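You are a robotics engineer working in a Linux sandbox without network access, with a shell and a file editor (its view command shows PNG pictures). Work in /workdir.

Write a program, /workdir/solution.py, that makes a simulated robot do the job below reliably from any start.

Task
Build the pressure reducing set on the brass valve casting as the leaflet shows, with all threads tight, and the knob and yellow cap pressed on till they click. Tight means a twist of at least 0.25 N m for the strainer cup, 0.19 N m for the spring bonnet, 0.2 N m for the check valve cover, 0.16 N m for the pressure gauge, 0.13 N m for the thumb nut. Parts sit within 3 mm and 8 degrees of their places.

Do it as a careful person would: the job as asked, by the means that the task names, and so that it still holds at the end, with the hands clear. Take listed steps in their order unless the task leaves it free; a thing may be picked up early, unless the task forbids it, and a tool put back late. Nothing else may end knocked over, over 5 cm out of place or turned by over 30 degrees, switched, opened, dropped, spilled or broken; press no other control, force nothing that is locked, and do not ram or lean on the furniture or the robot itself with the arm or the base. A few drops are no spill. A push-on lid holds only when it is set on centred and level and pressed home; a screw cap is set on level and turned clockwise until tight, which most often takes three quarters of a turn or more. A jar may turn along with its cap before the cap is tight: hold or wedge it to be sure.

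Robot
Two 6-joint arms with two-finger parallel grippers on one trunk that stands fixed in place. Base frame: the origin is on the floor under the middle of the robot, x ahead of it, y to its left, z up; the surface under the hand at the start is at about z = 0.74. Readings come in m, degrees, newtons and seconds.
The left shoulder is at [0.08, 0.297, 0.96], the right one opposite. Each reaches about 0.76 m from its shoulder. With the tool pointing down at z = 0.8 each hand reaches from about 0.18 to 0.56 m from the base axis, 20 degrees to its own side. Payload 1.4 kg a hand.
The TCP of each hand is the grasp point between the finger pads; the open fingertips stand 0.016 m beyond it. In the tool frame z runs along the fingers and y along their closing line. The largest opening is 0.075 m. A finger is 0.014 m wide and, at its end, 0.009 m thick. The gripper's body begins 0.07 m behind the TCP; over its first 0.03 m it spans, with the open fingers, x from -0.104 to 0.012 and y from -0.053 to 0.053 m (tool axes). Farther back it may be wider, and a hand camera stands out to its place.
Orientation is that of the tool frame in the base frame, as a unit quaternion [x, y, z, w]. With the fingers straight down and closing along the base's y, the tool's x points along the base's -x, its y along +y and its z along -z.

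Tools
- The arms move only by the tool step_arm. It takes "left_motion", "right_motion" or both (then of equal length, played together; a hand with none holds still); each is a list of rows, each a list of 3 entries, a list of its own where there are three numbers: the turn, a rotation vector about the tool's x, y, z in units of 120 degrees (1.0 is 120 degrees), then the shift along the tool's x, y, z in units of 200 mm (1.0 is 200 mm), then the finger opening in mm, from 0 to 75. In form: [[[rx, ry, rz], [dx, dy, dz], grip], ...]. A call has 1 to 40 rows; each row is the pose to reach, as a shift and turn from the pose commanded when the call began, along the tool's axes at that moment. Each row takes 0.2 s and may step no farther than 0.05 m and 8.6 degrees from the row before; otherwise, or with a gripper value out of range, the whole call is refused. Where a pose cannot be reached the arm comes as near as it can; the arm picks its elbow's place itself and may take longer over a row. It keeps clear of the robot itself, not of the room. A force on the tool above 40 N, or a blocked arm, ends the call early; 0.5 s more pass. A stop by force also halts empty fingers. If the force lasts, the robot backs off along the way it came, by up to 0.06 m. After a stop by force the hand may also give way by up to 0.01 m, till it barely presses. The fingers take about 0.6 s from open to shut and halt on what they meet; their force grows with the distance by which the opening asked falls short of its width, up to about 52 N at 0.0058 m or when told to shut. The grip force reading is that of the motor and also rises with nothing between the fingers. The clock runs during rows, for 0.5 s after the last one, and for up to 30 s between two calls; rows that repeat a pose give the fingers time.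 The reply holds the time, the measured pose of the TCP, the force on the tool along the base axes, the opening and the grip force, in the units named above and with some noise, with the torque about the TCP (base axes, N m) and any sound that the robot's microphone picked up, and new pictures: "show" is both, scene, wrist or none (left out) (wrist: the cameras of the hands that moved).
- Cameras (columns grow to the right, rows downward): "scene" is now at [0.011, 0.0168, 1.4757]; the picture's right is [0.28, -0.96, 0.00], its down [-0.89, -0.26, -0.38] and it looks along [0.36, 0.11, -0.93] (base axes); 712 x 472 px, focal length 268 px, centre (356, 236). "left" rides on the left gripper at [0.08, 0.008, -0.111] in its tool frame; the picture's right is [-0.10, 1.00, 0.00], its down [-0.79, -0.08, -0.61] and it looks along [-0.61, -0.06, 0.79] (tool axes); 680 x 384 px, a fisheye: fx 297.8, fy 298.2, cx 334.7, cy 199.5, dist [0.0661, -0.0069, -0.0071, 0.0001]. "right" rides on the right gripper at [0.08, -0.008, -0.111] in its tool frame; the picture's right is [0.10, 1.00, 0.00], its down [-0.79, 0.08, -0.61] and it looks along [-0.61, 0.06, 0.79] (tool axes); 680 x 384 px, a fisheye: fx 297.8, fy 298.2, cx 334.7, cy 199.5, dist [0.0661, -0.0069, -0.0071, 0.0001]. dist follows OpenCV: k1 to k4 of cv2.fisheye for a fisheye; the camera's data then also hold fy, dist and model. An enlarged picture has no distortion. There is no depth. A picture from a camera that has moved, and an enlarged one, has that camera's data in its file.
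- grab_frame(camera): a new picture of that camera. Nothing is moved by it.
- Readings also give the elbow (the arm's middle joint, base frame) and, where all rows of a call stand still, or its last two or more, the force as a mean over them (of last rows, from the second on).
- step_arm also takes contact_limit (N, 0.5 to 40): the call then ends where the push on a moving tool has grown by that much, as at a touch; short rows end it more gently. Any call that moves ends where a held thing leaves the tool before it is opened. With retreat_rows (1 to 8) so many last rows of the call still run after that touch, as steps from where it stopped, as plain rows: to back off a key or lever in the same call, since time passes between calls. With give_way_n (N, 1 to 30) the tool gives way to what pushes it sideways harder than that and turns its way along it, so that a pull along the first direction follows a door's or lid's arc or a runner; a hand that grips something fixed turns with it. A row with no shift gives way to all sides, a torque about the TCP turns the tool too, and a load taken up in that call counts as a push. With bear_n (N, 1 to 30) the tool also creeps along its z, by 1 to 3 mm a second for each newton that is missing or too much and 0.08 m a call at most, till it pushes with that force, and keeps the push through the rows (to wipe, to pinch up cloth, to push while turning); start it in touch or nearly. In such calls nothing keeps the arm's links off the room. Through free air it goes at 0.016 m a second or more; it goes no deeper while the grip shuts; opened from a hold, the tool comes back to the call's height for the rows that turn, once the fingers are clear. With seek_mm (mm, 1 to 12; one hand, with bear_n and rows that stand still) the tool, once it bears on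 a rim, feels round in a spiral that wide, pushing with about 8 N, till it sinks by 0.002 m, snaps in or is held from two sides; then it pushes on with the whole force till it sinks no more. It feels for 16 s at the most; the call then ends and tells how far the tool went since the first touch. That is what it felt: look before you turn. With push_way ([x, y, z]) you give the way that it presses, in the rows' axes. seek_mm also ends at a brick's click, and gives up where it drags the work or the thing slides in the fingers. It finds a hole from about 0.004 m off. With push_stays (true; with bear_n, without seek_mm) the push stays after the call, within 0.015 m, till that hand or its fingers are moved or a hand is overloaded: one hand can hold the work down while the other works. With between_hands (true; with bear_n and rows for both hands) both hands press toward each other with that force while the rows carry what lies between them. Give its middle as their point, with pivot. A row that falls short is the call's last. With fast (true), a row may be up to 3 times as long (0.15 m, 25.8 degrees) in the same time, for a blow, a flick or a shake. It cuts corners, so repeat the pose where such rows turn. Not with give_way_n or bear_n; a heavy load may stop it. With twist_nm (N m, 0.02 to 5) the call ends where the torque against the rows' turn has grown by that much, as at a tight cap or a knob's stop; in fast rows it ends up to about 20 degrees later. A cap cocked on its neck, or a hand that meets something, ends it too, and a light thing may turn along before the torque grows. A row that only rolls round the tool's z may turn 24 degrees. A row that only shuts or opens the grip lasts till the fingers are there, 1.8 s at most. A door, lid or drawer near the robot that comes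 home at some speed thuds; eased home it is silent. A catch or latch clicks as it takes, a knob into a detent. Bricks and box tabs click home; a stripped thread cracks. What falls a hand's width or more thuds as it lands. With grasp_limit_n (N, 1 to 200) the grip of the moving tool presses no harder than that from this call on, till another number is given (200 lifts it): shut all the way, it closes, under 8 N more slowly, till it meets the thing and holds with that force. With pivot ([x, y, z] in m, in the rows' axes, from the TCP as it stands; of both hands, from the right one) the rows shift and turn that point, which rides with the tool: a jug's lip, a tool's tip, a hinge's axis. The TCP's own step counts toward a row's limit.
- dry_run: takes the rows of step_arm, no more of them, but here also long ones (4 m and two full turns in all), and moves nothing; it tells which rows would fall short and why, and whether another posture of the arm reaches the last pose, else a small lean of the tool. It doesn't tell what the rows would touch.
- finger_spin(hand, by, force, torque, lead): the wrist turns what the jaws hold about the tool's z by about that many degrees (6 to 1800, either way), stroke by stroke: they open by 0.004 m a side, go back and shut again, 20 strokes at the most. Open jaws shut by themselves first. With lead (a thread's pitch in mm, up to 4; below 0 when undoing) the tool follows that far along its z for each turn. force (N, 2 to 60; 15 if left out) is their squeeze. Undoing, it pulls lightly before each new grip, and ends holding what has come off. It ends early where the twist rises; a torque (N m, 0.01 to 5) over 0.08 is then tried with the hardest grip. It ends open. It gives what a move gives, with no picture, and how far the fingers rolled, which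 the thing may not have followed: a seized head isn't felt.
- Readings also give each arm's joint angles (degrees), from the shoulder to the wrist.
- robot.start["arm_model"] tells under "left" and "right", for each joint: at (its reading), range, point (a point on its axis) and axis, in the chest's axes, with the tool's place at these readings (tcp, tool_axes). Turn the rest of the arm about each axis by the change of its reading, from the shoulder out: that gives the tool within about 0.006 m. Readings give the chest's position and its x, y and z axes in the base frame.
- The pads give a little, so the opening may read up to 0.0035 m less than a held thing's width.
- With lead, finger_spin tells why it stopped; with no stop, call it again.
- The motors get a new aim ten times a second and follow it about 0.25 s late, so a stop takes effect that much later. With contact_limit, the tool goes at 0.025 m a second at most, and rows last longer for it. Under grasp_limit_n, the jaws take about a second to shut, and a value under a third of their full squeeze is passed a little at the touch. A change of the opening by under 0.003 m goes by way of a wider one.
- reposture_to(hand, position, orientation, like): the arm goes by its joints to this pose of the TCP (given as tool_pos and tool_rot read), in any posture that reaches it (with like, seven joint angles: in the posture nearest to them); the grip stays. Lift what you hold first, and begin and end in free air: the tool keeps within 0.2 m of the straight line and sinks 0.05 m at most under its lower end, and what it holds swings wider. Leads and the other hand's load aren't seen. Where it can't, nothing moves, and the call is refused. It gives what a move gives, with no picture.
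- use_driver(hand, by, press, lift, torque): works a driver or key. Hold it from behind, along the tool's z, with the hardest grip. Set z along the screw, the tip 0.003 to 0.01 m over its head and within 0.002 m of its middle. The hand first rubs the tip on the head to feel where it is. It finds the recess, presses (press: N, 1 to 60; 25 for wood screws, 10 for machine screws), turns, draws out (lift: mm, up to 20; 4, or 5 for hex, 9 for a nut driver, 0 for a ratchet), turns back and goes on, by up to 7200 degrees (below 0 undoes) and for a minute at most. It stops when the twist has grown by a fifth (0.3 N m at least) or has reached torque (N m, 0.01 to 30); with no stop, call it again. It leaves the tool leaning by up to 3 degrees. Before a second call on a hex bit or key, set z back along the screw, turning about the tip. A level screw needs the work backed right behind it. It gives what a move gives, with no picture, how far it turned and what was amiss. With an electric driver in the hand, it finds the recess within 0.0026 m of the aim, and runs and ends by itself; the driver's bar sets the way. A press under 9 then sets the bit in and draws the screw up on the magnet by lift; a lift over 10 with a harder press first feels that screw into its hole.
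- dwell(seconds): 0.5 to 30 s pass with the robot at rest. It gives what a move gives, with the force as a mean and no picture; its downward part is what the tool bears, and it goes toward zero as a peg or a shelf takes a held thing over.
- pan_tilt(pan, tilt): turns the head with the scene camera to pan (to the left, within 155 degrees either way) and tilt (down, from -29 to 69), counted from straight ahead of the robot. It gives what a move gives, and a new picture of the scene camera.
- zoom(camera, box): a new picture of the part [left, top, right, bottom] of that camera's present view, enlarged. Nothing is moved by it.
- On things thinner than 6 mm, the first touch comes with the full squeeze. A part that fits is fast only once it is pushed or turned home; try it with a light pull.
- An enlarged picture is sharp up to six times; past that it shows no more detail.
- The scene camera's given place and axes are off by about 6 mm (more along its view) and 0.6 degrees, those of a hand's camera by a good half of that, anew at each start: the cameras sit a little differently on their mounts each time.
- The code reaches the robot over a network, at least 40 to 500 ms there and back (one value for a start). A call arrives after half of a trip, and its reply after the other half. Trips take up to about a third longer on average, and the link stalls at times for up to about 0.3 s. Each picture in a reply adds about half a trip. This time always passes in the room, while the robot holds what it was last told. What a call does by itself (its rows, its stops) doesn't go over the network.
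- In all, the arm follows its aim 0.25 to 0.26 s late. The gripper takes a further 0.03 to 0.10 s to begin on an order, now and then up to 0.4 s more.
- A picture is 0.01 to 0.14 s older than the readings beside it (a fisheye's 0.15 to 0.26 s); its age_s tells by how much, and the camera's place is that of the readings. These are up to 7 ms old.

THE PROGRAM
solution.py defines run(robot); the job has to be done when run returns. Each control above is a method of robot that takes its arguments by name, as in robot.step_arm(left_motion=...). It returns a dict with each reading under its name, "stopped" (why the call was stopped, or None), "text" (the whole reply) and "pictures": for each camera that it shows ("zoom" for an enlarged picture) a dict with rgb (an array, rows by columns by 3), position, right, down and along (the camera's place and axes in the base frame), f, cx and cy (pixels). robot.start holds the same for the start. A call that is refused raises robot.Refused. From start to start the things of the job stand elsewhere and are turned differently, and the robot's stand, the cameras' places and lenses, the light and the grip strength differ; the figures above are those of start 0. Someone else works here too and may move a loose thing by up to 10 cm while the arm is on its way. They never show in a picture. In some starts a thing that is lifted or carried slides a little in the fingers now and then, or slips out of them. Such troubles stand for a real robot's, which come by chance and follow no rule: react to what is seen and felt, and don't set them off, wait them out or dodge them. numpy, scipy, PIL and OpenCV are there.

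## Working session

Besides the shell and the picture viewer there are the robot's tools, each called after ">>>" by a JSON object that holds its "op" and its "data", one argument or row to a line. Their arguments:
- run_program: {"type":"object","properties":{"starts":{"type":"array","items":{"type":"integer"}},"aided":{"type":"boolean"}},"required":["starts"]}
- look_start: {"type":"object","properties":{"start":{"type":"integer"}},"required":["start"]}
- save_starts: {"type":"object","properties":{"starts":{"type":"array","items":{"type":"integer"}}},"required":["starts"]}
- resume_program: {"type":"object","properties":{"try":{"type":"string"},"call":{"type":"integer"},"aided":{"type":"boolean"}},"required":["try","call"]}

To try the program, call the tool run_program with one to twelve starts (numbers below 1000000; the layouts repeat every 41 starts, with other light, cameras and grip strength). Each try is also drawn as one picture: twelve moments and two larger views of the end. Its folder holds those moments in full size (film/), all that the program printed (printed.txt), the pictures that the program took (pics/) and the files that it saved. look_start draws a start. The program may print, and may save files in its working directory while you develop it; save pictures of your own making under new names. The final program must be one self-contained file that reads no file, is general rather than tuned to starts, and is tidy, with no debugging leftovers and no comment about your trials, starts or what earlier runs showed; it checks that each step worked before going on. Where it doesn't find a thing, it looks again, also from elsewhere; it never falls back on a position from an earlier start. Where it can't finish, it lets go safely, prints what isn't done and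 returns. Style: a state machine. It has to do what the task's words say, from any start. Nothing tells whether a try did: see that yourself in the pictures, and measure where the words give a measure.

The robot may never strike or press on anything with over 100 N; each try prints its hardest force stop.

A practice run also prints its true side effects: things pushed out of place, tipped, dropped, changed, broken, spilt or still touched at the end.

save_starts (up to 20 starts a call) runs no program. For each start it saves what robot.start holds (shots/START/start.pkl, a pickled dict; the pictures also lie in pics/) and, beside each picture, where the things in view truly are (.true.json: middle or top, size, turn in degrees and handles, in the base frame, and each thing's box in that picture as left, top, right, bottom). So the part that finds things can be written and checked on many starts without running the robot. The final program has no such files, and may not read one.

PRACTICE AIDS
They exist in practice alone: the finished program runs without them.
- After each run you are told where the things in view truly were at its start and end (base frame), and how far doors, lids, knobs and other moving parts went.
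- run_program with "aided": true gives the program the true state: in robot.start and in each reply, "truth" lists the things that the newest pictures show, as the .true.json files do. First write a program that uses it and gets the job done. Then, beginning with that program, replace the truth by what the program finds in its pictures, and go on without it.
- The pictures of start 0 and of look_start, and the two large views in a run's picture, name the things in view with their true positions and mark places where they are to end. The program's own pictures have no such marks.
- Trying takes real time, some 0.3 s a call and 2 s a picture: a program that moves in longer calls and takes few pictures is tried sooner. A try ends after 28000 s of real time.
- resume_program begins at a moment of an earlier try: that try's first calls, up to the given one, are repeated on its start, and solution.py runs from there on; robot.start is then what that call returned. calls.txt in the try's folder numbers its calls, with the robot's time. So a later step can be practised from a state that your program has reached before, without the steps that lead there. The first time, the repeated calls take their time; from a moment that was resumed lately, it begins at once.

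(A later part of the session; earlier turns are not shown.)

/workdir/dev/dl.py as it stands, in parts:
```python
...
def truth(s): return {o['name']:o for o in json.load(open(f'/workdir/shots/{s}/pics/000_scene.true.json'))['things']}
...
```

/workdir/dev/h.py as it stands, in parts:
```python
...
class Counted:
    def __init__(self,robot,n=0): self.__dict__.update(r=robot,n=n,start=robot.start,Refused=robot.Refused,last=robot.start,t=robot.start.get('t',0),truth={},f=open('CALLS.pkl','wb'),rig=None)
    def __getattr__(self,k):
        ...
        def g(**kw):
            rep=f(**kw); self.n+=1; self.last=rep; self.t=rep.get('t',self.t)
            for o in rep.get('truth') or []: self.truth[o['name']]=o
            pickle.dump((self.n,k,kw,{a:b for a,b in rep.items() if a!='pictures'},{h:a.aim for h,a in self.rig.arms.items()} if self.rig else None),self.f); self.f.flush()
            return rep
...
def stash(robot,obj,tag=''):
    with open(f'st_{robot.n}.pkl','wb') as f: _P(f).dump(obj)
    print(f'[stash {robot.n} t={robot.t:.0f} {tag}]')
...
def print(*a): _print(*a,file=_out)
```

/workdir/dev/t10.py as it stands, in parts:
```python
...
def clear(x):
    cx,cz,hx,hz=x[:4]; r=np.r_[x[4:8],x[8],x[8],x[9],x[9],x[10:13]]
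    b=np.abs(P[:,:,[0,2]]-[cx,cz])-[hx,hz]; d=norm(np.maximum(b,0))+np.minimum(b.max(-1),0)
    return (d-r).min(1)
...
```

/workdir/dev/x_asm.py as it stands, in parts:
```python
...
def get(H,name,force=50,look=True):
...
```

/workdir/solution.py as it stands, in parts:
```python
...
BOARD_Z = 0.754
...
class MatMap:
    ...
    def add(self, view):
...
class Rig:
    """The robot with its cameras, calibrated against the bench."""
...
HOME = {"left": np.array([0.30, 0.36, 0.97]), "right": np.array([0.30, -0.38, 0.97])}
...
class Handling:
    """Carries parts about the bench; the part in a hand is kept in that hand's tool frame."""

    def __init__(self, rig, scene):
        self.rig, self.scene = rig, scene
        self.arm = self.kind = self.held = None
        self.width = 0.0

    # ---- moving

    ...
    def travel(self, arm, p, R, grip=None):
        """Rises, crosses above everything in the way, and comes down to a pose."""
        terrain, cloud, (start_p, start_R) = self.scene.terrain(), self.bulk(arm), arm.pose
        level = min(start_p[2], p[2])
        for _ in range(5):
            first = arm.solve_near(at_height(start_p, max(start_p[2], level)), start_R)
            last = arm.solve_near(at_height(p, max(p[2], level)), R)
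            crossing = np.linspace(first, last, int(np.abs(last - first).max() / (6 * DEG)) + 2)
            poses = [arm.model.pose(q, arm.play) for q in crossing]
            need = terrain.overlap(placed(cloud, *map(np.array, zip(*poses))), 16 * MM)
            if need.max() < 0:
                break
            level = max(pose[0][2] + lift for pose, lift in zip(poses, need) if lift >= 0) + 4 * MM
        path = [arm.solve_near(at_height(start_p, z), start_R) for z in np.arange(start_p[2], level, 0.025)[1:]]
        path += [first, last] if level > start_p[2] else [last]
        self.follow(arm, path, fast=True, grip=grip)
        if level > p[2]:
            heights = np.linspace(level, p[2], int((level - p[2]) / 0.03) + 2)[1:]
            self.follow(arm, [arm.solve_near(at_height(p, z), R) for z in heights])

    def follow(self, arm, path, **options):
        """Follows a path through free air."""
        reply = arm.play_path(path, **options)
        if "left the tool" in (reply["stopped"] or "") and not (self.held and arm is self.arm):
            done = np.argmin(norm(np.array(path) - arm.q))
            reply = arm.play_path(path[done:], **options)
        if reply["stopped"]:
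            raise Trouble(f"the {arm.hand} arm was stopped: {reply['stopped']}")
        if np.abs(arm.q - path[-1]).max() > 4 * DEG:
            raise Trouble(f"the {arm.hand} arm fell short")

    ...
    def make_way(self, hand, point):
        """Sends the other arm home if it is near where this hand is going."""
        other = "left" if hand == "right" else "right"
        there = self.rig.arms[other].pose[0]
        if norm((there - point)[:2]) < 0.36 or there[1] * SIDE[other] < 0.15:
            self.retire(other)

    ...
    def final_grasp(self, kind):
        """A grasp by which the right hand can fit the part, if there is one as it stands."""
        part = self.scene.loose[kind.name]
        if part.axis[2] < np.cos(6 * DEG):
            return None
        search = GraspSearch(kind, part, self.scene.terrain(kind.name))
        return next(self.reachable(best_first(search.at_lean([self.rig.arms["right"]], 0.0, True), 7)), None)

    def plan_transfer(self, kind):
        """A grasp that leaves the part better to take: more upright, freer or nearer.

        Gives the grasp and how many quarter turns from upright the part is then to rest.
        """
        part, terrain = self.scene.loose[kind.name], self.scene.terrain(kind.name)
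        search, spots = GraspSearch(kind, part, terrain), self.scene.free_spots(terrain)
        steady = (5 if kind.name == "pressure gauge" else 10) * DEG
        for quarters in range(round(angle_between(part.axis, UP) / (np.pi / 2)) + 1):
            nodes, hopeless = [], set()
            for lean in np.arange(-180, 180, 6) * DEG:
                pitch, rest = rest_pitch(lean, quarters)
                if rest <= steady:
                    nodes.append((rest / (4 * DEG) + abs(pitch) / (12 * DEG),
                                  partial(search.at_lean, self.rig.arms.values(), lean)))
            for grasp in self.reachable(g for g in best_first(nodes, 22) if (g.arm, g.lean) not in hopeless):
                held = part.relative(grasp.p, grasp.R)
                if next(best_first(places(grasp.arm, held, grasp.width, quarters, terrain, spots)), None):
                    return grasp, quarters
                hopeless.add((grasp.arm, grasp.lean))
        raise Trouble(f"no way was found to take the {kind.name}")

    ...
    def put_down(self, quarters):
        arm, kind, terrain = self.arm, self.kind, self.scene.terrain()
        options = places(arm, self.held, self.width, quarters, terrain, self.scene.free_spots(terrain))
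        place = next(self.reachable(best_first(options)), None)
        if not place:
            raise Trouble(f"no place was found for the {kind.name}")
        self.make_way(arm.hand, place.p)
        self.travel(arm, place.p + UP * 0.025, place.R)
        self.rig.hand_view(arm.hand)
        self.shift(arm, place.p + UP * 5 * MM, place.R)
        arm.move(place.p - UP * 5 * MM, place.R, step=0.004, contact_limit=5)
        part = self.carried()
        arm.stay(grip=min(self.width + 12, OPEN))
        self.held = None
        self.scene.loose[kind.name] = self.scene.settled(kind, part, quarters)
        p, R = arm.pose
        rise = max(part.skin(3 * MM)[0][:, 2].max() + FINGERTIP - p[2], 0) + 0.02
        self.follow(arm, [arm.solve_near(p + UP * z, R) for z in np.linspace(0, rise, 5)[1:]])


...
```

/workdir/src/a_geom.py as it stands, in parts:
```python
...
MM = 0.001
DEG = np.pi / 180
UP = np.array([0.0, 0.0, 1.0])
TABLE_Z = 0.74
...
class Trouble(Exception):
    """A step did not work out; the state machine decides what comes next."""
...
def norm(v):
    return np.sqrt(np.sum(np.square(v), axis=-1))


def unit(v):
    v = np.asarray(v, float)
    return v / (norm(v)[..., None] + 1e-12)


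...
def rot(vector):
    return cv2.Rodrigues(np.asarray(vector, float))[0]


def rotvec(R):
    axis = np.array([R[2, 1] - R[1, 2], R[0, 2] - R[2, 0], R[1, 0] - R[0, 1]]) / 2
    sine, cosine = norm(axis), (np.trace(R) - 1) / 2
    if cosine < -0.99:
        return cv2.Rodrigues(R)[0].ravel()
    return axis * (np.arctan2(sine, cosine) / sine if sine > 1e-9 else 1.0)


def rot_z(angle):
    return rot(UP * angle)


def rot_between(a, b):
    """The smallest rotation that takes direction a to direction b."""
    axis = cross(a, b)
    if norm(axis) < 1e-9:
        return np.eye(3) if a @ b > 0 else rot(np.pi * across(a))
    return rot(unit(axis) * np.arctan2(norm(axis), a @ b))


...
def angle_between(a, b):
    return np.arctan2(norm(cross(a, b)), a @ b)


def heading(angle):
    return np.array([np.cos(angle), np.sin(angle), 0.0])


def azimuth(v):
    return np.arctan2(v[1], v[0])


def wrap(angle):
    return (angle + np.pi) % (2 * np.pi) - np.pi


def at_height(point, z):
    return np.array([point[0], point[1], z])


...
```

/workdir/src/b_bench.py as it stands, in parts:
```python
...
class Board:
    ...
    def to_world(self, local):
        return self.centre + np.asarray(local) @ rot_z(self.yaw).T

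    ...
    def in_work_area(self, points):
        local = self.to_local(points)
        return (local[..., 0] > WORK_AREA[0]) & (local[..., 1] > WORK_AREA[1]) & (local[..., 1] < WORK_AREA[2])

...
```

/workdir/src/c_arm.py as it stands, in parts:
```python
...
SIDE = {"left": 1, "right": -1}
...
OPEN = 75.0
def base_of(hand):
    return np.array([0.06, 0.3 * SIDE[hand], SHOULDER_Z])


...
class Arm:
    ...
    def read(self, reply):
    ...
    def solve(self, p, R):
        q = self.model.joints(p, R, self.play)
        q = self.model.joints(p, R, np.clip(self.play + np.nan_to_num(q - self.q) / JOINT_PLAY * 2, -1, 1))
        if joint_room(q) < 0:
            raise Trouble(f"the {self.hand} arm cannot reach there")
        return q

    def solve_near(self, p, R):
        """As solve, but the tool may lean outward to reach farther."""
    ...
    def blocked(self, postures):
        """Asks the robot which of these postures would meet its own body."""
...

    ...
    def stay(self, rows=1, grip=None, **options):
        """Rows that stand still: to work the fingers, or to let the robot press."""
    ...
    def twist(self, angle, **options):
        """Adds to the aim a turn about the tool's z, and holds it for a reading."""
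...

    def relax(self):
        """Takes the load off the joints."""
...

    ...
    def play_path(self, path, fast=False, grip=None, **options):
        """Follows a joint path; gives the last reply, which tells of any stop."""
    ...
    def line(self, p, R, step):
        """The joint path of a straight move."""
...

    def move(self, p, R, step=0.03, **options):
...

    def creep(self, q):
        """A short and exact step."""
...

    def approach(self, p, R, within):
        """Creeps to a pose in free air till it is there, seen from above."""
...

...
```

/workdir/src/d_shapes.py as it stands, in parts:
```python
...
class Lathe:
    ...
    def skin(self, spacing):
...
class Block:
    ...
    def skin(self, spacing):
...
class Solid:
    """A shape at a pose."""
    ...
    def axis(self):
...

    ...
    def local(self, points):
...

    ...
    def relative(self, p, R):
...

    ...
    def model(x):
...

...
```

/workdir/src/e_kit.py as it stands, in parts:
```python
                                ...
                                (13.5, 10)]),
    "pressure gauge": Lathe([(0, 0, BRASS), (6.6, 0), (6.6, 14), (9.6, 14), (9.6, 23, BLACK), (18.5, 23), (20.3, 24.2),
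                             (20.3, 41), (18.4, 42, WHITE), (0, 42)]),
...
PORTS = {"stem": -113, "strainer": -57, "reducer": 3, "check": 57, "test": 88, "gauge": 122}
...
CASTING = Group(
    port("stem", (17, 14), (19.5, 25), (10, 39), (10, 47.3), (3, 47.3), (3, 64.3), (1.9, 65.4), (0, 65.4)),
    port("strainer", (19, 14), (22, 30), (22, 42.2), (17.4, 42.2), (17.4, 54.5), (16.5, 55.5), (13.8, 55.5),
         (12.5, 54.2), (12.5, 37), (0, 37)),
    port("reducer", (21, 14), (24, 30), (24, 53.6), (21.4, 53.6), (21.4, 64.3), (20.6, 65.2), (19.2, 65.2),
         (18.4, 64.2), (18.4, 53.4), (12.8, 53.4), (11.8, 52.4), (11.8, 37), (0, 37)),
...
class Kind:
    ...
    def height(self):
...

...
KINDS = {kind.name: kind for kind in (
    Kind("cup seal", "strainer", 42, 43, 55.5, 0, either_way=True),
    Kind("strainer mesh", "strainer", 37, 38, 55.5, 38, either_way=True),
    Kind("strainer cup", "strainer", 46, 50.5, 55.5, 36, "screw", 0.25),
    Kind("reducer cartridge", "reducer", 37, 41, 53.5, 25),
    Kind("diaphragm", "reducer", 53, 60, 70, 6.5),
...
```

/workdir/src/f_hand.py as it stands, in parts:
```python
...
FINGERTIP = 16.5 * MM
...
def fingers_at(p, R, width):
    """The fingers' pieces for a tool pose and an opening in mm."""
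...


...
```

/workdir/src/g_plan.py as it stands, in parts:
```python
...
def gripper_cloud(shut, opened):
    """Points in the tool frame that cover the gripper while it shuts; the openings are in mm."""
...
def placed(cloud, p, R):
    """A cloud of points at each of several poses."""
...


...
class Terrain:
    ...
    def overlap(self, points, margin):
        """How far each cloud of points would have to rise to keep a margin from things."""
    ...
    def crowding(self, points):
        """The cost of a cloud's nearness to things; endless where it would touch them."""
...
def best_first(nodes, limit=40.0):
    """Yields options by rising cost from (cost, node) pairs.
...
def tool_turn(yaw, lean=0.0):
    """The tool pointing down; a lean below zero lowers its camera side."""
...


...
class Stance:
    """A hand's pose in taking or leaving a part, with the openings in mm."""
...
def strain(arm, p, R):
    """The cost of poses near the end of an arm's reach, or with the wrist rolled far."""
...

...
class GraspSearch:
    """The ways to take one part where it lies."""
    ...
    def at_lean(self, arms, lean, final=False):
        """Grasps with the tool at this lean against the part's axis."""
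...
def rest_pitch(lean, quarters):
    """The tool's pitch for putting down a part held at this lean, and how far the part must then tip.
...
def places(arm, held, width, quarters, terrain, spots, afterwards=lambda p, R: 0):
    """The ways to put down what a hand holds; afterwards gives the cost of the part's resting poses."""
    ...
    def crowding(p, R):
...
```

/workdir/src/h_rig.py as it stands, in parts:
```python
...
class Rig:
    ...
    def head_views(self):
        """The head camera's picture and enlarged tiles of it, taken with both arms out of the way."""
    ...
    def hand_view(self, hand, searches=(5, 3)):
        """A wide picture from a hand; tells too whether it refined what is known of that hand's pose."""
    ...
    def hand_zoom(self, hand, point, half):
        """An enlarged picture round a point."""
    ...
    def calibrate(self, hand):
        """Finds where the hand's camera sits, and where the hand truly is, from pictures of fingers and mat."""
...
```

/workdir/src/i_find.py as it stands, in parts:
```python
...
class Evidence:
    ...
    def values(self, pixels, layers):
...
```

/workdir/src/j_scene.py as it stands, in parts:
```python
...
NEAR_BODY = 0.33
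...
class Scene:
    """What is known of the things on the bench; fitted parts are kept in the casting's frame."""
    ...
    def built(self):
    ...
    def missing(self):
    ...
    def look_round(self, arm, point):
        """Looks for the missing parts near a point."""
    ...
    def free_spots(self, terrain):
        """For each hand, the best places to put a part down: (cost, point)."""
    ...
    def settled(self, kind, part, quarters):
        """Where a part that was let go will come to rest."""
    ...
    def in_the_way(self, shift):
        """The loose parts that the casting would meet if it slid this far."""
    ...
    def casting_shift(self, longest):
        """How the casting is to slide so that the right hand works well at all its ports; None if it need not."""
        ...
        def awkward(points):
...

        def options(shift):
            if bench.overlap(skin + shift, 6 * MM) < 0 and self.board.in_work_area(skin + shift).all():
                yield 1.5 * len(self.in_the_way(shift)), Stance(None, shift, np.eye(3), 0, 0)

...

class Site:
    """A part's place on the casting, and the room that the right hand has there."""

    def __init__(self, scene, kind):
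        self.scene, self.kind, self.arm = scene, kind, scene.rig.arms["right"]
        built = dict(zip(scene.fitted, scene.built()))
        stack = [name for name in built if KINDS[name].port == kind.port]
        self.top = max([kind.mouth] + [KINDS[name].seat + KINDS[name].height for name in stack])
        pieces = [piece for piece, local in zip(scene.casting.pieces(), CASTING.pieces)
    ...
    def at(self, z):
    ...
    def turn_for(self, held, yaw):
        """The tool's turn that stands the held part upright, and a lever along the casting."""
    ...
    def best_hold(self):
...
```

```bash
cd /workdir && python3 - <<'E'
f='/workdir/src/j_scene.py'
s=open(f).read()
a=s[s.index("        def options(shift):"):s.index("class Site:")]
b='''        best, least = None, awkward(ports) - 2
        for way, length in itertools.product(range(0, 360, 15), np.arange(longest, 0.015, -0.01)):
            shift = heading(way * DEG) * length
            cost = awkward(ports + shift) + length / 0.04
            if cost < least and bench.overlap(skin + shift, 6 * MM) < 0 and self.board.in_work_area(skin + shift).all():
                cost += 1.5 * len(self.in_the_way(shift))
                best, least = (shift, cost) if cost < least else (best, least)
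        return best


'''
open(f,'w').write(s.replace(a,b))
E
cat > src/k_hands.py <<'E'


# ---------------------------------------------------------------- taking and putting down

FIRM, GENTLE = 200, 25


class Handling:
    """Carries parts about the bench; the part in a hand is kept in that hand's tool frame."""

    def __init__(self, rig, scene):
        self.rig, self.scene, self.right = rig, scene, rig.arms["right"]
        self.arm = self.kind = self.held = self.taken = None
        self.width, self.quarters, self.spurned = 0.0, 0, []

    # ---- moving

    def carried(self):
        return self.held.carried(*self.arm.pose)

    def holds(self, arm):
        return self.held is not None and arm is self.arm

    def bulk(self, arm):
        cloud = gripper_cloud(0, int(max(arm.width, arm.grip) / 5 + 1) * 5)[::3]
        return np.r_[cloud, self.held.skin(4 * MM)[0]] if self.holds(arm) else cloud

    def travel(self, arm, p, R, grip=None):
        """Rises, crosses above everything in the way, and comes down to a pose."""
        terrain, cloud, (start_p, start_R) = self.scene.terrain(), self.bulk(arm), arm.pose
        level = min(start_p[2], p[2])
        for _ in range(5):
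            first = arm.solve_near(at_height(start_p, max(start_p[2], level)), start_R)
            last = arm.solve_near(at_height(p, max(p[2], level)), R)
            crossing = np.linspace(first, last, int(np.abs(last - first).max() / (6 * DEG)) + 2)
            poses = [arm.model.pose(q, arm.play) for q in crossing]
            need = terrain.overlap(placed(cloud, *map(np.array, zip(*poses))), 16 * MM)
            if need.max() < 0:
                break
            level = max(pose[0][2] + lift for pose, lift in zip(poses, need) if lift >= 0) + 4 * MM
        path = [arm.solve_near(at_height(start_p, z), start_R) for z in np.arange(start_p[2], level, 0.025)[1:]]
        path += [first, last] if level > start_p[2] else [last]
        self.follow(arm, path, fast=True, grip=grip)
        if level > p[2]:
            heights = np.linspace(level, p[2], int((level - p[2]) / 0.03) + 2)[1:]
            self.follow(arm, [arm.solve_near(at_height(p, z), R) for z in heights])

    def follow(self, arm, path, **options):
        """Follows a path through free air."""
        reply = arm.play_path(path, **options)
        if "left the tool" in (reply["stopped"] or "") and not self.holds(arm):
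            reply = arm.play_path(path[np.argmin(norm(np.array(path) - arm.q)):], **options)
        self.check_hold(arm)
        if reply["stopped"]:
            raise Trouble(f"the {arm.hand} arm was stopped: {reply['stopped']}")
        if np.abs(arm.q - path[-1]).max() > 4 * DEG:
            raise Trouble(f"the {arm.hand} arm fell short")

    def check_hold(self, arm):
        if self.holds(arm) and arm.width < 4:
            self.held = None
            raise Trouble(f"the {self.kind.name} slipped out of the fingers")

    def shift(self, arm, p, R, step=0.02):
        self.follow(arm, arm.line(p, R, step))

    def rise(self, arm, by, **options):
        p, R = arm.pose
        self.follow(arm, [arm.solve_near(p + UP * z, R) for z in np.linspace(0, by, int(by / 0.012) + 3)[1:]], **options)

    def retire(self, hand):
        arm = self.rig.arms[hand]
        if norm(arm.pose[0] - HOME[hand]) > 0.03:
            self.travel(arm, HOME[hand], tool_turn(0))

    def make_way(self, hand, point):
        """Sends the other arm home if it is near where this hand is going."""
        other = "left" if hand == "right" else "right"
        there = self.rig.arms[other].pose[0]
        if norm((there - point)[:2]) < 0.36 or there[1] * SIDE[other] < 0.15:
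            self.retire(other)

    def reachable(self, stances):
        """Those of the stances that the arm reaches, clear of the robot's own body, and that have not failed."""
        refused = list(self.spurned)
        for stance in stances:
            arm, p, R = stance.arm, stance.p, stance.R
            if any(other.arm is arm and norm(p - other.p) < 0.03 and norm(rotvec(R @ other.R.T)) < 14 * DEG
                   for other in refused):
                continue
            try:
                postures = [arm.solve_near(p + UP * 0.07, R), arm.solve(p + UP * 0.01, R), arm.solve(p, R)]
            except Trouble:
                continue
            if p[0] < NEAR_BODY:
                self.make_way(arm.hand, p)
            if p[0] < NEAR_BODY and arm.blocked(postures).any():
                refused.append(stance)
            else:
                yield stance

    # ---- looking

    def survey(self):
        """Looks over the bench with the head, and with the hands for any part that the head does not see."""
        for hand in SIDE:
            self.retire(hand)
        self.scene.survey(*self.rig.head_views())

    def search(self):
        """Looks for the missing parts with the hands' cameras, first where the robot hides the bench."""
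        board = self.scene.board
        for x, y in itertools.product(np.arange(-0.15, 0.31, 0.15), np.arange(0.25, -0.6, -0.16)):
            if not self.scene.missing():
                break
            point = at_height(board.to_world([x, y, 0]), BOARD_Z)
            hand = "left" if point[1] > 0 else "right"
            arm, R = self.rig.arms[hand], tool_turn(90 * DEG * SIDE[hand] * np.sign(abs(point[1]) - 0.3))
            self.make_way(hand, point)
            self.travel(arm, np.array([np.clip(point[0], 0.3, 0.45), point[1], 0.93]), R, grip=OPEN)
            self.scene.look_round(arm, point)

    def look_at_held(self):
        """Finds how the part lies in the fingers; tells how well the picture bears that out."""
        arm, (p, R) = self.arm, self.arm.pose
        taken, fingers, fits = self.taken.carried(p, R), fingers_at(p, R, arm.width), []
        view = self.rig.hand_zoom(arm.hand, taken.middle, taken.size + 10 * MM)
        for slide, tilt in ((0, 0), (3, 0), (0, 8), (0, -8), (6, 0), (3, 16), (3, -16), (10, 0)):
            guess = self.taken.carried(p + R[:, 2] * slide * MM, R @ rot([0, tilt * DEG, 0]))
            fits.append(refine(guess, [view], np.array([2, 0.3, 1.5]) * MM, [0.01, 0.06, 0.01],
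                               (3, 2, 1, 0.6, 0.4), fingers, R))
            if fits[-1][1] > 0.45:
                break
        part, share = max(fits, key=lambda fit: fit[1] + 0.05 * (fit is fits[0]))
        sight, sunk = part.middle - view.p, (part.middle - taken.middle) @ R[:, 2]
        drift = sight / (sight @ R[:, 2]) * np.clip(sunk, -2 * MM, 1.5 * MM)
        self.held = Solid(part.shape, part.p - drift, part.R).relative(p, R)
        return share

    # ---- planning

    def final_grasp(self, kind):
        """A grasp by which the right hand can fit the part, if there is one as it stands."""
        part = self.scene.loose[kind.name]
        if part.axis[2] < np.cos(6 * DEG):
            return None
        grasps = best_first(GraspSearch(kind, part, self.scene.terrain(kind.name)).at_lean([self.right], 0.0, True), 7)
        if not kind.round:
            hold = Site(self.scene, kind).best_hold()
            grasps = (grasp for grasp in grasps if (grasp.R @ hold.R)[:, 0] @ part.R[:, 0] > 0)
        return next(self.reachable(grasps), None)

    def plan_transfer(self, kind):
        """A grasp that leaves the part better to take: more upright, freer or nearer.

        Gives the grasp and how many quarter turns from upright the part is then to rest, or None.
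        """
        part, terrain = self.scene.loose[kind.name], self.scene.terrain(kind.name)
        search, spots = GraspSearch(kind, part, terrain), self.scene.free_spots(terrain)
        steady = (5 if kind.name == "pressure gauge" else 10) * DEG
        for quarters in range(round(angle_between(part.axis, UP) / (np.pi / 2)) + 1):
            nodes, hopeless = [], set()
            for lean in np.arange(-180, 180, 6) * DEG:
                pitch, rest = rest_pitch(lean, quarters)
                if rest <= steady:
                    nodes.append((rest / (4 * DEG) + abs(pitch) / (12 * DEG),
                                  partial(search.at_lean, self.rig.arms.values(), lean)))
            for grasp in self.reachable(g for g in best_first(nodes, 22) if (g.arm, g.lean) not in hopeless):
                held = part.relative(grasp.p, grasp.R)
                if next(best_first(places(grasp.arm, held, grasp.width, quarters, terrain, spots)), None):
                    return grasp, quarters
                hopeless.add((grasp.arm, grasp.lean))
        return None

    # ---- doing

    def pick(self, kind, grasp, force):
        """Takes a part; gives False where it lies so otherwise than thought that a new plan is needed."""
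        arm, part, p, R = grasp.arm, self.scene.loose[kind.name], grasp.p, grasp.R
        above = max(part.skin(3 * MM)[0][:, 2].max() + FINGERTIP - p[2], 0)
        self.make_way(arm.hand, p)
        self.spurned.append(grasp)
        self.travel(arm, p + UP * (above + 22 * MM), R, grip=grasp.opening)
        self.spurned.pop()
        found = self.scene.look_at(arm, kind)
        if kind.round:
            found = Solid(found.shape, found.p, rot_between(part.axis, found.axis) @ part.R)
        if norm(found.middle - part.middle) > 7 * MM or norm(rotvec(found.R @ part.R.T)) > 12 * DEG:
            return False
        p, R = found.at(part.local(p)), found.R @ part.R.T @ R
        self.spurned.append(grasp)
        arm.creep(arm.solve_near(p + UP * (above + 6 * MM), R))
        if above > 8 * MM:
            self.shift(arm, p + UP * 6 * MM, R, 0.012)
        arm.approach(p + UP * 2.5 * MM, R, 1.0 * MM)
        arm.creep(arm.solve(p, R))
        if norm(arm.pose[0] - p) > 5 * MM:
            raise Trouble(f"the fingers did not get down to the {kind.name}")
        arm.stay(grip=0, grasp_limit_n=force)
        if not -4.5 < arm.width - grasp.width < 3:
            arm.stay(grip=max(grasp.opening, arm.width + 6))
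            raise Trouble(f"the fingers did not close on the {kind.name} as they should")
        self.spurned.pop()
        self.arm, self.kind, self.width, self.quarters = arm, kind, grasp.width, 0
        self.held = self.taken = found.relative(*arm.pose)
        self.held.p[1] -= self.held.at(found.local(p))[1]
        del self.scene.loose[kind.name]
        self.follow(arm, [arm.solve_near(p + UP * z, R) for z in (0.008, 0.018, 0.03)])
        return True

    def put_down(self):
        arm, kind, terrain = self.arm, self.kind, self.scene.terrain()
        hold = None if kind.round else Site(self.scene, kind).best_hold()

        def afterwards(p, R):
            return np.minimum(strain(self.right, p - R @ hold.R.T @ hold.p, R @ hold.R.T), 10) if hold else 0

        options = places(arm, self.held, self.width, self.quarters, terrain, self.scene.free_spots(terrain), afterwards)
        place = next(self.reachable(best_first(options)), None)
        if not place:
            raise Trouble(f"no place was found for the {kind.name}")
        self.make_way(arm.hand, place.p)
        self.spurned.append(place)
        self.travel(arm, place.p + UP * 0.025, place.R)
        self.spurned.pop()
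        self.rig.hand_view(arm.hand)
        self.shift(arm, place.p + UP * 5 * MM, place.R)
        arm.move(place.p - UP * 5 * MM, place.R, step=0.004, contact_limit=5)
        self.check_hold(arm)
        part = self.carried()
        self.scene.loose[kind.name] = self.scene.settled(kind, part, self.quarters)
        self.release(place.opening, part.skin(3 * MM)[0][:, 2].max())

    def release(self, opening, top):
        """Opens the fingers and lifts them clear of a height."""
        self.arm.stay(2, grip=opening)
        self.held = None
        self.rise(self.arm, max(top + FINGERTIP - self.arm.pose[0][2], 0) + 0.02)

    def transfer(self, kind):
        """Moves a part to a better place; where others hem it in, moves the nearest of them instead."""
        loose = self.scene.loose
        for name in sorted(loose, key=lambda name: norm(loose[name].middle - loose[kind.name].middle))[:4]:
            plan = norm(loose[name].middle - loose[kind.name].middle) < 0.1 and self.plan_transfer(KINDS[name])
            if plan:
                if self.pick(KINDS[name], plan[0], GENTLE):
                    self.quarters = plan[1]
                    self.put_down()
                return
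        self.spurned.clear()
        raise Trouble(f"no way was found to take the {kind.name}")

    def slide_casting(self, shift):
        """Takes the bare casting by its middle boss and slides it over the mat."""
        arm, scene, terrain = self.right, self.scene, self.scene.terrain()
        boss = np.array([PORTS["reducer"] * MM, 0, 38 * MM + FINGERTIP])
        p, R = scene.casting.at(boss), scene.casting.R @ np.array([tool_turn(yaw * DEG) for yaw in range(0, 360, 10)])
        costs = strain(arm, p, R) + strain(arm, p + shift, R) + 12 * np.abs(R[:, :, 1] @ scene.casting.R[:, 0])
        costs += [terrain.crowding(placed(gripper_cloud(62, 62), p, turn)) for turn in R]
        grasp = next(self.reachable(best_first((cost, Stance(arm, p, turn, 48, 62)) for cost, turn in zip(costs, R))), None)
        if not grasp:
            raise Trouble("no way was found to take the casting")
        self.make_way("right", p)
        self.travel(arm, p + UP * 0.055, grasp.R, grip=grasp.opening)
        scene.look_at_casting(arm, self.rig.hand_view("right")[0], p, [])
        start, pull = scene.casting.at(boss), np.zeros(3)
        self.shift(arm, start, grasp.R, 0.012)
        arm.stay(grip=0, grasp_limit_n=FIRM)
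        for _ in range(14):
            gap = (start + shift - arm.pose[0]) * [1, 1, 0]
            if gap @ unit(shift) < 3 * MM or norm(pull) > norm(shift) + 0.05:
                break
            pull += unit(gap) * min(0.7 * norm(gap), 0.012)
            if arm.play_path([arm.solve_near(start + pull, grasp.R)])["stopped"]:
                break
        arm.relax()
        arm.stay(2, grip=grasp.opening + 6)
        scene.casting = Solid(CASTING, scene.casting.p + (arm.pose[0] - start) * [1, 1, 0], scene.casting.R)
        self.rise(arm, 0.06)
E
cat > src/l_fit.py <<'E'


# ---------------------------------------------------------------- fitting parts to the casting

class Fitting:
    """Sets a part in its place with the right hand, and makes it fast."""

    def __init__(self, hands, kind):
        self.hands, self.rig, self.scene = hands, hands.rig, hands.scene
        self.arm, self.kind, self.site = hands.right, kind, Site(hands.scene, kind)
        self.R = self.offset = self.yaw = self.on = self.back = None
        self.engaged = self.fast = False

    def plan(self, held, width):
        self.hands.make_way("right", self.site.at(0))
        cost, self.yaw, self.on, self.back = self.site.plan(held, width)
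        if not np.isfinite(cost):
            raise Trouble(f"there is no room to fit the {self.kind.name}")
        self.R, self.offset = self.site.turn_for(held, self.yaw), held.p

    def pose(self, z, turn=0.0):
        """The tool's pose with the part's foot at this height."""
        R = rot_z(turn) @ self.R
        return self.site.at(z) - R @ self.offset, R

    def foot(self):
        p, R = self.arm.pose
        return (p + R @ self.offset)[2] - TABLE_Z

    def look(self):
        """Finds the hand, the part in it and the port anew."""
        hands = self.hands
        wide = self.rig.hand_view("right")[0]
        if hands.look_at_held() < 0.15:
            raise Trouble(f"the {self.kind.name} does not lie right in the fingers")
        self.scene.look_at_casting(self.arm, wide, self.site.at(self.kind.mouth), [hands.carried()])
        self.R, self.offset = self.site.turn_for(hands.held, self.yaw), hands.held.p

    def run(self):
        self.plan(self.hands.held, self.hands.width)
        for _ in range(3):
            self.hands.travel(self.arm, *self.pose(self.site.top + 16 * MM))
            aimed = self.pose(0)[0]
            self.look()
            if norm(self.pose(0)[0] - aimed) > 10 * MM:
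                self.plan(self.hands.held, self.hands.width)
            elif self.enter() and self.fasten():
                return self.let_go()
            else:
                self.arm.relax()
                self.hands.rise(self.arm, max(self.site.top + 16 * MM - self.foot(), 0))
        raise Trouble(f"the {self.kind.name} did not go in")

    # ---- setting in

    def line_up(self, z, lead):
        """Comes down to just above a height, with the part over the port's middle."""
        for _ in range(3):
            for above in np.arange(lead, 1.9 * MM, -2.5 * MM):
                self.arm.creep(self.arm.solve_near(*self.pose(z + above)))
            if norm((self.arm.pose[0] - self.pose(z)[0])[:2]) < 1.1 * MM:
                break

    def sink(self, z):
        """Lowers the part in stages too short to press hard; tells whether it got there."""
        while self.foot() > z + 2 * MM:
            was = self.foot()
            goal = max(z - 1 * MM, was - 9 * MM)
            self.arm.move(*self.pose(goal), step=0.003)
            if was - self.foot() < 0.45 * (was - goal):
                return False
        return True

    def entered(self):
        self.hands.check_hold(self.arm)
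        return self.foot() < self.kind.start + min(0.4 * (self.kind.mouth - self.kind.start), 3 * MM)

    def enter(self):
        kind, top = self.kind, self.site.top
        self.arm.clicked = False
        self.line_up(top, 9.5 * MM)
        if top > kind.mouth + 10 * MM and self.sink(kind.mouth + 10 * MM):
            self.line_up(kind.mouth, 7 * MM)
        self.sink(kind.start)
        if not self.entered():
            self.arm.stay(3, bear_n=8, seek_mm=8)
        return self.entered() or self.arm.clicked or (kind.fix == "screw" and self.foot() < kind.mouth - 2.5 * MM)

    def let_go(self):
        kind, arm = self.kind, self.arm
        arm.relax()
        if not kind.fix and self.foot() < kind.start - 2 * MM:
            p, R = arm.pose
            arm.creep(arm.solve(p + UP * (kind.start - self.foot()), R))
        self.hands.release(self.hands.width + 7, TABLE_Z + max(kind.start + kind.height, self.site.top))

    # ---- making fast

    def fasten(self):
        self.engaged = True
        self.fast = {"screw": self.screw, "click": self.press, None: lambda: True}[self.kind.fix]()
        self.engaged = self.fast
        return self.fast

    def press(self):
        for force in (9, 15, 22, 28):
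            if not self.arm.clicked:
                self.arm.stay(6, bear_n=force)
        return self.arm.clicked

    def turned(self):
        turn = azimuth((self.arm.pose[1] @ self.R.T)[:, 0])
        middle = (self.on + self.back) / 2
        return middle + wrap(turn - middle)

    def stroke(self, last, z, step, **options):
        """Turns the tool about the port; gives the clockwise turn made and whether it was stopped."""
        first = self.turned()
        turns = np.linspace(first, last, int(abs(last - first) / step) + 2)[1:]
        reply = self.arm.play_path([self.arm.solve(*self.pose(z, turn)) for turn in turns], **options)
        return first - self.turned(), bool(reply["stopped"])

    def regrip(self, turn, z):
        self.arm.stay(grip=self.hands.width + 8)
        self.stroke(turn, z, 16 * DEG, fast=True)
        self.arm.approach(*self.pose(z, turn), 1.0 * MM)
        self.arm.stay(grip=0, grasp_limit_n=FIRM)
        self.hands.check_hold(self.arm)

    def screw(self):
        """Turns the part down its thread and tightens it; undoes it again where it jams early."""
        kind, total, jams = self.kind, 0.0, 0
        full = (kind.start - kind.seat) / kind.pitch * 2 * np.pi
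        while total < full + 600 * DEG:
            z = max(kind.start - kind.pitch * total / (2 * np.pi), kind.seat)
            if self.turned() - self.on < 22 * DEG:
                self.regrip(self.back, z)
            left = full - 50 * DEG - total
            end = self.on if left < 15 * DEG else max(self.on, self.turned() - left)
            pace = dict(step=2 * DEG, twist_nm=0.17) if -150 * DEG < left < 15 * DEG else dict(step=7.5 * DEG, twist_nm=0.24)
            made, stopped = self.stroke(end, z, **pace, **(dict(bear_n=4) if total < 90 * DEG else {}))
            total += made
            if stopped and left - made < 200 * DEG and self.tighten(z):
                return True
            jams = jams + 1 if made < 10 * DEG else 0
            if jams > 2:
                self.unscrew(total + 180 * DEG, z)
                return False
        raise Trouble(f"the {kind.name} turns without getting tight")

    def unscrew(self, angle, z):
        while angle > 0:
            if self.back - self.turned() < 22 * DEG:
                self.regrip(self.on, z)
            made = -self.stroke(self.back, z, 7.5 * DEG)[0]
            if made < 5 * DEG:
                raise Trouble(f"the {self.kind.name} is jammed")
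            angle, z = angle - made, min(z + self.kind.pitch * made / (2 * np.pi), self.kind.start)

    def tighten(self, z):
        """Twists by small steps, bearing down so that the casting stays put, till the torque is there."""
        arm, torque, readings = self.arm, self.kind.torque, []
        if self.turned() - self.on < 25 * DEG:
            self.regrip(self.back, z)
        arm.stay(6, bear_n=90 * torque)
        while len(readings) < 22 and (len(readings) < 3 or np.mean(readings[-2:]) < torque + 0.25):
            arm.twist(1.5 * DEG, bear_n=90 * torque)
            readings.append(arm.torque[2])
        arm.relax()
        return np.mean(readings[-3:]) > torque + 0.12

    # ---- checking

    def inspect(self):
        """With the empty hand above the port: the part as it sits there, and how well the picture bears that out."""
        arm, kind, site = self.arm, self.kind, self.site
        arm.stay(grip=OPEN)
        wide = self.rig.hand_view("right")[0]
        self.scene.look_at_casting(arm, wide, site.at(kind.mouth), [site.part(kind.seat)])
        view = self.rig.hand_zoom("right", site.part(kind.seat).middle, site.part(0).size + 15 * MM)
        others = [self.scene.casting, *self.scene.built(), *fingers_at(*arm.pose, arm.width)]
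        return max((refine(site.part(z), [view], np.array([0.4, 0.4, 2]) * MM, [0.03, 0.03, 0.05], (1.5, 1, 0.6), others)
                    for z in np.arange(kind.seat, kind.mouth + 2 * MM, 3 * MM)), key=lambda fit: fit[1])
E
cat > src/m_job.py <<'E'


# ---------------------------------------------------------------- the job

class Job:
    """The state machine: each state does one step and gives the state that follows."""

    SETBACKS, HANDLINGS = 7, 14

    def __init__(self, robot):
        self.robot, self.rig = robot, Rig(robot)
        self.scene = self.hands = self.fitting = None
        self.todo, self.uncalibrated = list(KINDS.values()), list(SIDE)
        self.setbacks = self.handlings = self.slides = 0

    def run(self):
        state = self.set_up
        while state:
            try:
                state = state()
            except (Trouble, self.robot.Refused) as trouble:
                state = self.after(state, trouble)
        print("Not done: " + ", ".join(kind.name for kind in self.todo) if self.todo else "The set is built.")

    def after(self, state, trouble):
        print(f"Setback in {state.__name__}: {trouble}")
        self.setbacks += 1
        if state == self.finish or self.setbacks > self.SETBACKS + 2:
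            return None
        return self.finish if self.setbacks > self.SETBACKS else self.set_up if state == self.set_up else self.recover

    def set_up(self):
        views = self.rig.head_views()
        self.scene = Scene(self.rig)
        self.hands = Handling(self.rig, self.scene)
        self.scene.survey(*views)
        while self.uncalibrated:
            self.rig.calibrate(self.uncalibrated[0])
            del self.uncalibrated[0]
        self.hands.search()
        return self.choose

    def choose(self):
        if not self.todo:
            return self.finish
        if not self.scene.fitted and self.slides < 2 and self.scene.casting_shift(0.045) is not None:
            return self.place_casting
        return self.fetch if self.todo[0].name in self.scene.loose else self.find

    def place_casting(self):
        scene, shift = self.scene, self.scene.casting_shift(0.045)
        scene.reserved = [Solid(CASTING, scene.casting.p + shift, scene.casting.R)]
        for name in scene.in_the_way(shift)[:1]:
            self.count_handling()
            self.hands.transfer(KINDS[name])
            return self.choose
        scene.reserved, self.slides = [], 2
        self.hands.slide_casting(shift)
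        self.hands.survey()
        return self.choose

    def find(self):
        self.hands.survey()
        self.hands.search()
        if self.todo[0].name not in self.scene.loose:
            raise Trouble(f"the {self.todo[0].name} was not found")
        return self.choose

    def count_handling(self):
        self.handlings += 1
        if self.handlings > self.HANDLINGS:
            raise Trouble(f"the {self.todo[0].name} was handled often, to no avail")

    def fetch(self):
        kind = self.todo[0]
        self.count_handling()
        grasp = self.hands.final_grasp(kind)
        if grasp:
            return self.fit if self.hands.pick(kind, grasp, FIRM) else self.choose
        self.hands.transfer(kind)
        return self.choose

    def fit(self):
        self.fitting = Fitting(self.hands, self.todo[0])
        self.fitting.run()
        return self.check

    def check(self):
        kind = self.todo[0]
        part, share = self.fitting.inspect()
        self.scene.fitted[kind.name] = Solid(kind.shape, [kind.port, 0, kind.seat], rot_z(np.pi))
        del self.todo[0]
        self.hands.spurned.clear()
        self.fitting, self.setbacks, self.handlings = None, 0, 0
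        return self.choose

    def make_safe(self):
        """Leaves both hands empty and raised."""
        hands, fitting = self.hands, self.fitting
        if hands.held:
            hands.check_hold(hands.arm)
        if hands.held and fitting and fitting.engaged:
            fitting.let_go()
        for arm in self.rig.arms.values():
            if arm.pose[0][2] < 0.92:
                arm.relax()
                if not hands.holds(arm) and arm.grip < arm.width:
                    arm.stay(grip=arm.width + 8)
                hands.rise(arm, 0.93 - arm.pose[0][2])
        if hands.held:
            hands.put_down()

    def recover(self):
        self.make_safe()
        self.fitting = None
        return self.find

    def finish(self):
        if self.hands and self.scene.casting:
            self.make_safe()
            for hand in SIDE:
                self.hands.retire(hand)


def run(robot):
    Job(robot).run()
E
cat > dev/y.py <<'E'


# ---- dev logging wrappers (never changes what the program decides, but for skipping a part that fails)
import resource
def T_of(job,name,cam='right'):
    R=job.robot; t=R.truth.get(name); return t
def wrapm(cls,name,after=None,before=None):
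    f=getattr(cls,name)
    def g(self,*a,**k):
        c=before(self,*a,**k) if before else None
        r=f(self,*a,**k)
        if after:
            try: after(self,r,c,*a,**k)
            except Exception: print('LOGERR',traceback.format_exc()[-400:])
        return r
    g.__name__=name; setattr(cls,name,g)
JOB=None; LASTV={}; REC=[]
def rec(tag,**k):
    """keeps the last wide+zoom poses (pictures are in pics/ by call number) and the scene"""
    S=JOB.scene; ps=lambda s:s and (s.p,s.R)
    REC.append(dict(tag=tag,n=JOB.robot.n,views=dict(LASTV),casting=ps(S.casting),fitted=list(S.fitted),loose={n:ps(s) for n,s in S.loose.items()},board=(S.board.centre,S.board.yaw),leaflet=ps(S.leaflet),
                    arms={h:(*a.pose,a.width) for h,a in JOB.rig.arms.items()},truth={o['name']:o for o in JOB.robot.last.get('truth') or []},alltruth=dict(JOB.robot.truth),**k))
    pickle.dump(REC,open('REC.pkl','wb'))
def _v(key,v): LASTV[key+'0']=LASTV.get(key); LASTV[key]=(JOB.robot.npic,v.p,v.R)
wrapm(Rig,'hand_view',lambda s,r,c,*a,**k:(_v('wide',r[0]),LASTV.__setitem__('mat',r[1])))
wrapm(Rig,'hand_zoom',lambda s,r,c,*a,**k:_v('zoom',r))
Q=[]
for _n in ('confirm','search','follow'): wrapm(Evidence,_n,lambda s,r,c,*a,_n=_n,**k:Q.append(f'{_n[0]}{r.quality:.2f}'))
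SH=[]; _refine=refine
def refine(*a,**k): r=_refine(*a,**k); SH.append(round(float(r[1]),2)); return r
def clr(*a,**k): Q.clear(); SH.clear()
def off_of():
    return at_height(JOB.scene.casting.p-JOB.robot.truth['valve casting']['centre'],0) if 'valve casting' in JOB.robot.truth else np.zeros(3)
def a_survey(s,r,c,*a):
    print(f'SURVEY t {JOB.robot.t:.0f} missing',[k.name for k in s.missing()],'casting',s.casting.p[:2]*1000,f'{azimuth(s.casting.R[:,0])/DEG:.0f} sh {SH[0]}','tilted',{n:round(angle_between(p.axis,UP)/DEG) for n,p in s.loose.items() if p.axis[2]<.999},f'mem {resource.getrusage(0).ru_maxrss/1000:.0f}'); rec('survey')
wrapm(Scene,'survey',a_survey,clr)
wrapm(Scene,'look_round',lambda s,r,c,arm,pt:(print('  scan',arm.hand,pt[:2],[k.name for k in s.missing()]),rec('scan',point=pt)))
_look_at=Scene.look_at
def look_at(self,arm,kind):
    clr(); was=self.loose[kind.name]
    try: return _look_at(self,arm,kind)
    finally:
        f=self.loose.get(kind.name); t=JOB.robot.truth.get(kind.name,{})
        print(f'  look {arm.hand[0]} {kind.name} mat {LASTV["mat"]:d}',*Q[:4],SH,'moved',f and (f.middle-was.middle)*1000,'tilt',f and round(angle_between(f.axis,UP)/DEG),t.get('tilt'),f'n {JOB.robot.n}'); rec('look',kind=kind.name,hand=arm.hand,was=(was.p,was.R))
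Scene.look_at=look_at
_lac=Scene.look_at_casting
def look_at_casting(self,arm,wide,point,others):
    clr(); was=self.casting
    try: return _lac(self,arm,wide,point,others)
    finally:
        print(f'    port mat {LASTV["mat"]:d}',*Q,SH,'moved',(self.casting.at(was.local(point))-point)[:2]*1000,f'{wrap(azimuth(self.casting.R[:,0])-azimuth(was.R[:,0]))/DEG:.1f}'); rec('port',point=point,was=(was.p,was.R),kind=JOB.todo[0].name)
Scene.look_at_casting=look_at_casting
wrapm(Handling,'pick',lambda s,r,c,kind,g,force:print(f'  pick {g.arm.hand[0]} {kind.name} F{force} c {g.cost:.1f} lean {g.lean/DEG:.0f} at',g.p[:2],f'w {g.width:.0f}/{g.arm.width:.1f} ok {r} t {JOB.robot.t:.0f}'))
wrapm(Handling,'put_down',lambda s,r,c:print('  put',s.scene.loose[s.kind.name].p,'q',s.quarters))
wrapm(Handling,'slide_casting',lambda s,r,c,shift:print('  slid',shift*1000,(s.scene.casting.p-c)*1000),lambda s,shift:s.scene.casting.p.copy())
wrapm(Handling,'look_at_held',lambda s,r,c:(print('    held',SH,'d',(s.held.p-s.taken.p)*1000,'axis',s.held.axis[:2]/DEG),rec('held',kind=s.kind.name,held=(s.held.p,s.held.R),taken=(s.taken.p,s.taken.R))),clr)
def where(F): p,R=F.arm.pose; return ((p+R@F.offset-F.site.at(0))*1000).round(1)
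wrapm(Fitting,'plan',lambda F,r,c,*a:print(f'    yaw {F.yaw/DEG:.0f} span {F.on/DEG:.0f} {F.back/DEG:.0f} d {norm((F.site.at(0)-base_of("right"))[:2])*1000:.0f}'))
TR=[]
wrapm(Fitting,'line_up',lambda F,r,c,*a:TR.append(f'L{where(F)}'))
wrapm(Fitting,'sink',lambda F,r,c,*a:TR.append(f'S{where(F)}'))
def a_enter(F,r,c): print('    enter',r,*TR,f'E{where(F)}' if 'mean force' in str(F.arm.reply.keys()) and F.arm.aim is None else '',f'start {F.kind.start*1000:.0f}',f'n {JOB.robot.n}'); TR.clear()
wrapm(Fitting,'enter',a_enter)
wrapm(Fitting,'stroke',lambda F,r,c,*a,**k:None if k.get('fast') else TR.append(f"{r[0]/DEG:.0f}{'!' if r[1] else ''}"))
wrapm(Arm,'twist',lambda A,r,c,*a,**k:TR.append(f'{A.torque[2]*100:.0f}'))
wrapm(Fitting,'tighten',lambda F,r,c,*a:TR.append(f']{r}'),lambda F,*a:TR.append('['))
_fasten=Fitting.fasten
def fasten(F):
    try: return _fasten(F)
    finally:
        if F.kind.fix: print('    fasten',F.fast,*TR,where(F),f'F {F.arm.force[2]:.0f}')
        TR.clear()
Fitting.fasten=fasten
def true_seat(kind):
    R=JOB.robot; t={o['name']:o for o in R.last.get('truth') or []}.get(kind.name); c=R.truth.get('valve casting')
    if not t or not c: return None
    d=(np.array(t['centre'])-c['centre']-kind.port*heading(c['yaw']*DEG))[:2]*1000
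    return d,(t['foot_top_z'][0]-.74-kind.seat)*1000,t['tilt']
def a_inspect(F,r,c):
    so=r[0]; t=true_seat(F.kind); bad=t and ((F.kind.round and norm(t[0])>4) or abs(t[1])>2 or (t[2]>5 and not(F.kind.either_way and t[2]>175)))
    print(f'    SEEN dz {(so.p[2]-TABLE_Z-F.kind.seat)*1000:.1f} tilt {angle_between(so.axis,UP)/DEG:.0f} sh {r[1]:.2f}','TRUE',t and f'{t[0]} dz {t[1]:.0f} tilt {t[2]}','BAD' if bad else '',f't {JOB.robot.t:.0f} n {JOB.robot.n}'); rec('check',kind=F.kind.name,true=t)
wrapm(Fitting,'inspect',a_inspect)
_choose=Job.choose
def choose(self):
    if self.todo and getattr(self,'cur',None)!=self.todo[0].name:
        self.cur=self.todo[0].name; print(f'== {self.cur} t {self.robot.t:.0f}'); stash(self.robot,self,self.cur) if STASH else None
    if self.todo and self.todo[0].name==STOP_AT: return self.finish
    return _choose(self)
Job.choose=choose
_after=Job.after
def after(self,state,trouble):
    print('!!',state.__name__,str(trouble)[:200],f't {self.robot.t:.0f} n {self.robot.n}',self.robot.truth.get(self.todo[0].name) if self.todo else ''); TR and print('    tr',*TR); TR.clear()
    if SKIP and self.setbacks>=SKIP and state!=self.set_up and self.todo and self.setbacks<SKIP+3:
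        print('SKIPPED',self.todo[0].name); del self.todo[0]; self.setbacks=self.handlings=0; self.hands.spurned.clear(); self.skips=getattr(self,'skips',0)+1
        if self.skips>3: self.todo=[]
        self.scene.missing=lambda S=self.scene:[k for k in self.todo if k.name not in S.loose]
        return self.recover if self.todo else self.finish
    return _after(self,state,trouble)
Job.after=after
def guard(f):
    def g(self):
        try: return f(self)
        except (Trouble,self.robot.Refused): raise
        except Exception as e: print('CRASH',traceback.format_exc()[-1500:]); raise Trouble('crash '+repr(e))
    g.__name__=f.__name__; return g
for _n in ('set_up','choose','place_casting','find','fetch','fit','check','recover','finish'): setattr(Job,_n,guard(getattr(Job,_n)))
SKIP,STOP_AT,STASH=3,None,False
def run(robot):
    global JOB
    robot=Counted(robot); JOB=Job(robot); robot.rig=JOB.rig; JOB.run(); print(f'END t {robot.t:.0f} cpu {time.process_time():.0f}')
E
python3 - <<'E'
f='/workdir/dev/h.py'
s=open(f).read()
s=s.replace("f=open('CALLS.pkl','wb'),rig=None)","f=open('CALLS.pkl','wb'),rig=None,npic=0)")
s=s.replace("self.t=rep.get('t',self.t)\n","self.t=rep.get('t',self.t)\n            if rep.get('pictures'): self.npic=self.n\n")
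open(f,'w').write(s)
E
ls runs/024_start1/pics | head -8; head -12 runs/024_start1/calls.txt; du -sh runs/024_start1 runs; df -h /workdir | tail -1
```

```text
000_left.json
000_left.png
000_right.json
000_right.png
000_scene.json
000_scene.png
006_scene.json
006_scene.png
1 0.8 s reposture_to
2 2.4 s step_arm
3 3.3 s reposture_to
4 5.5 s step_arm
5 6.7 s pan_tilt
6 6.8 s zoom
7 7.1 s zoom
8 7.2 s zoom
9 7.4 s zoom
10 7.6 s zoom
11 7.8 s zoom
12 8.0 s zoom
44M	runs/024_start1
1.8G	runs
/dev/vda        252G  4.5G   77G   6% /
```

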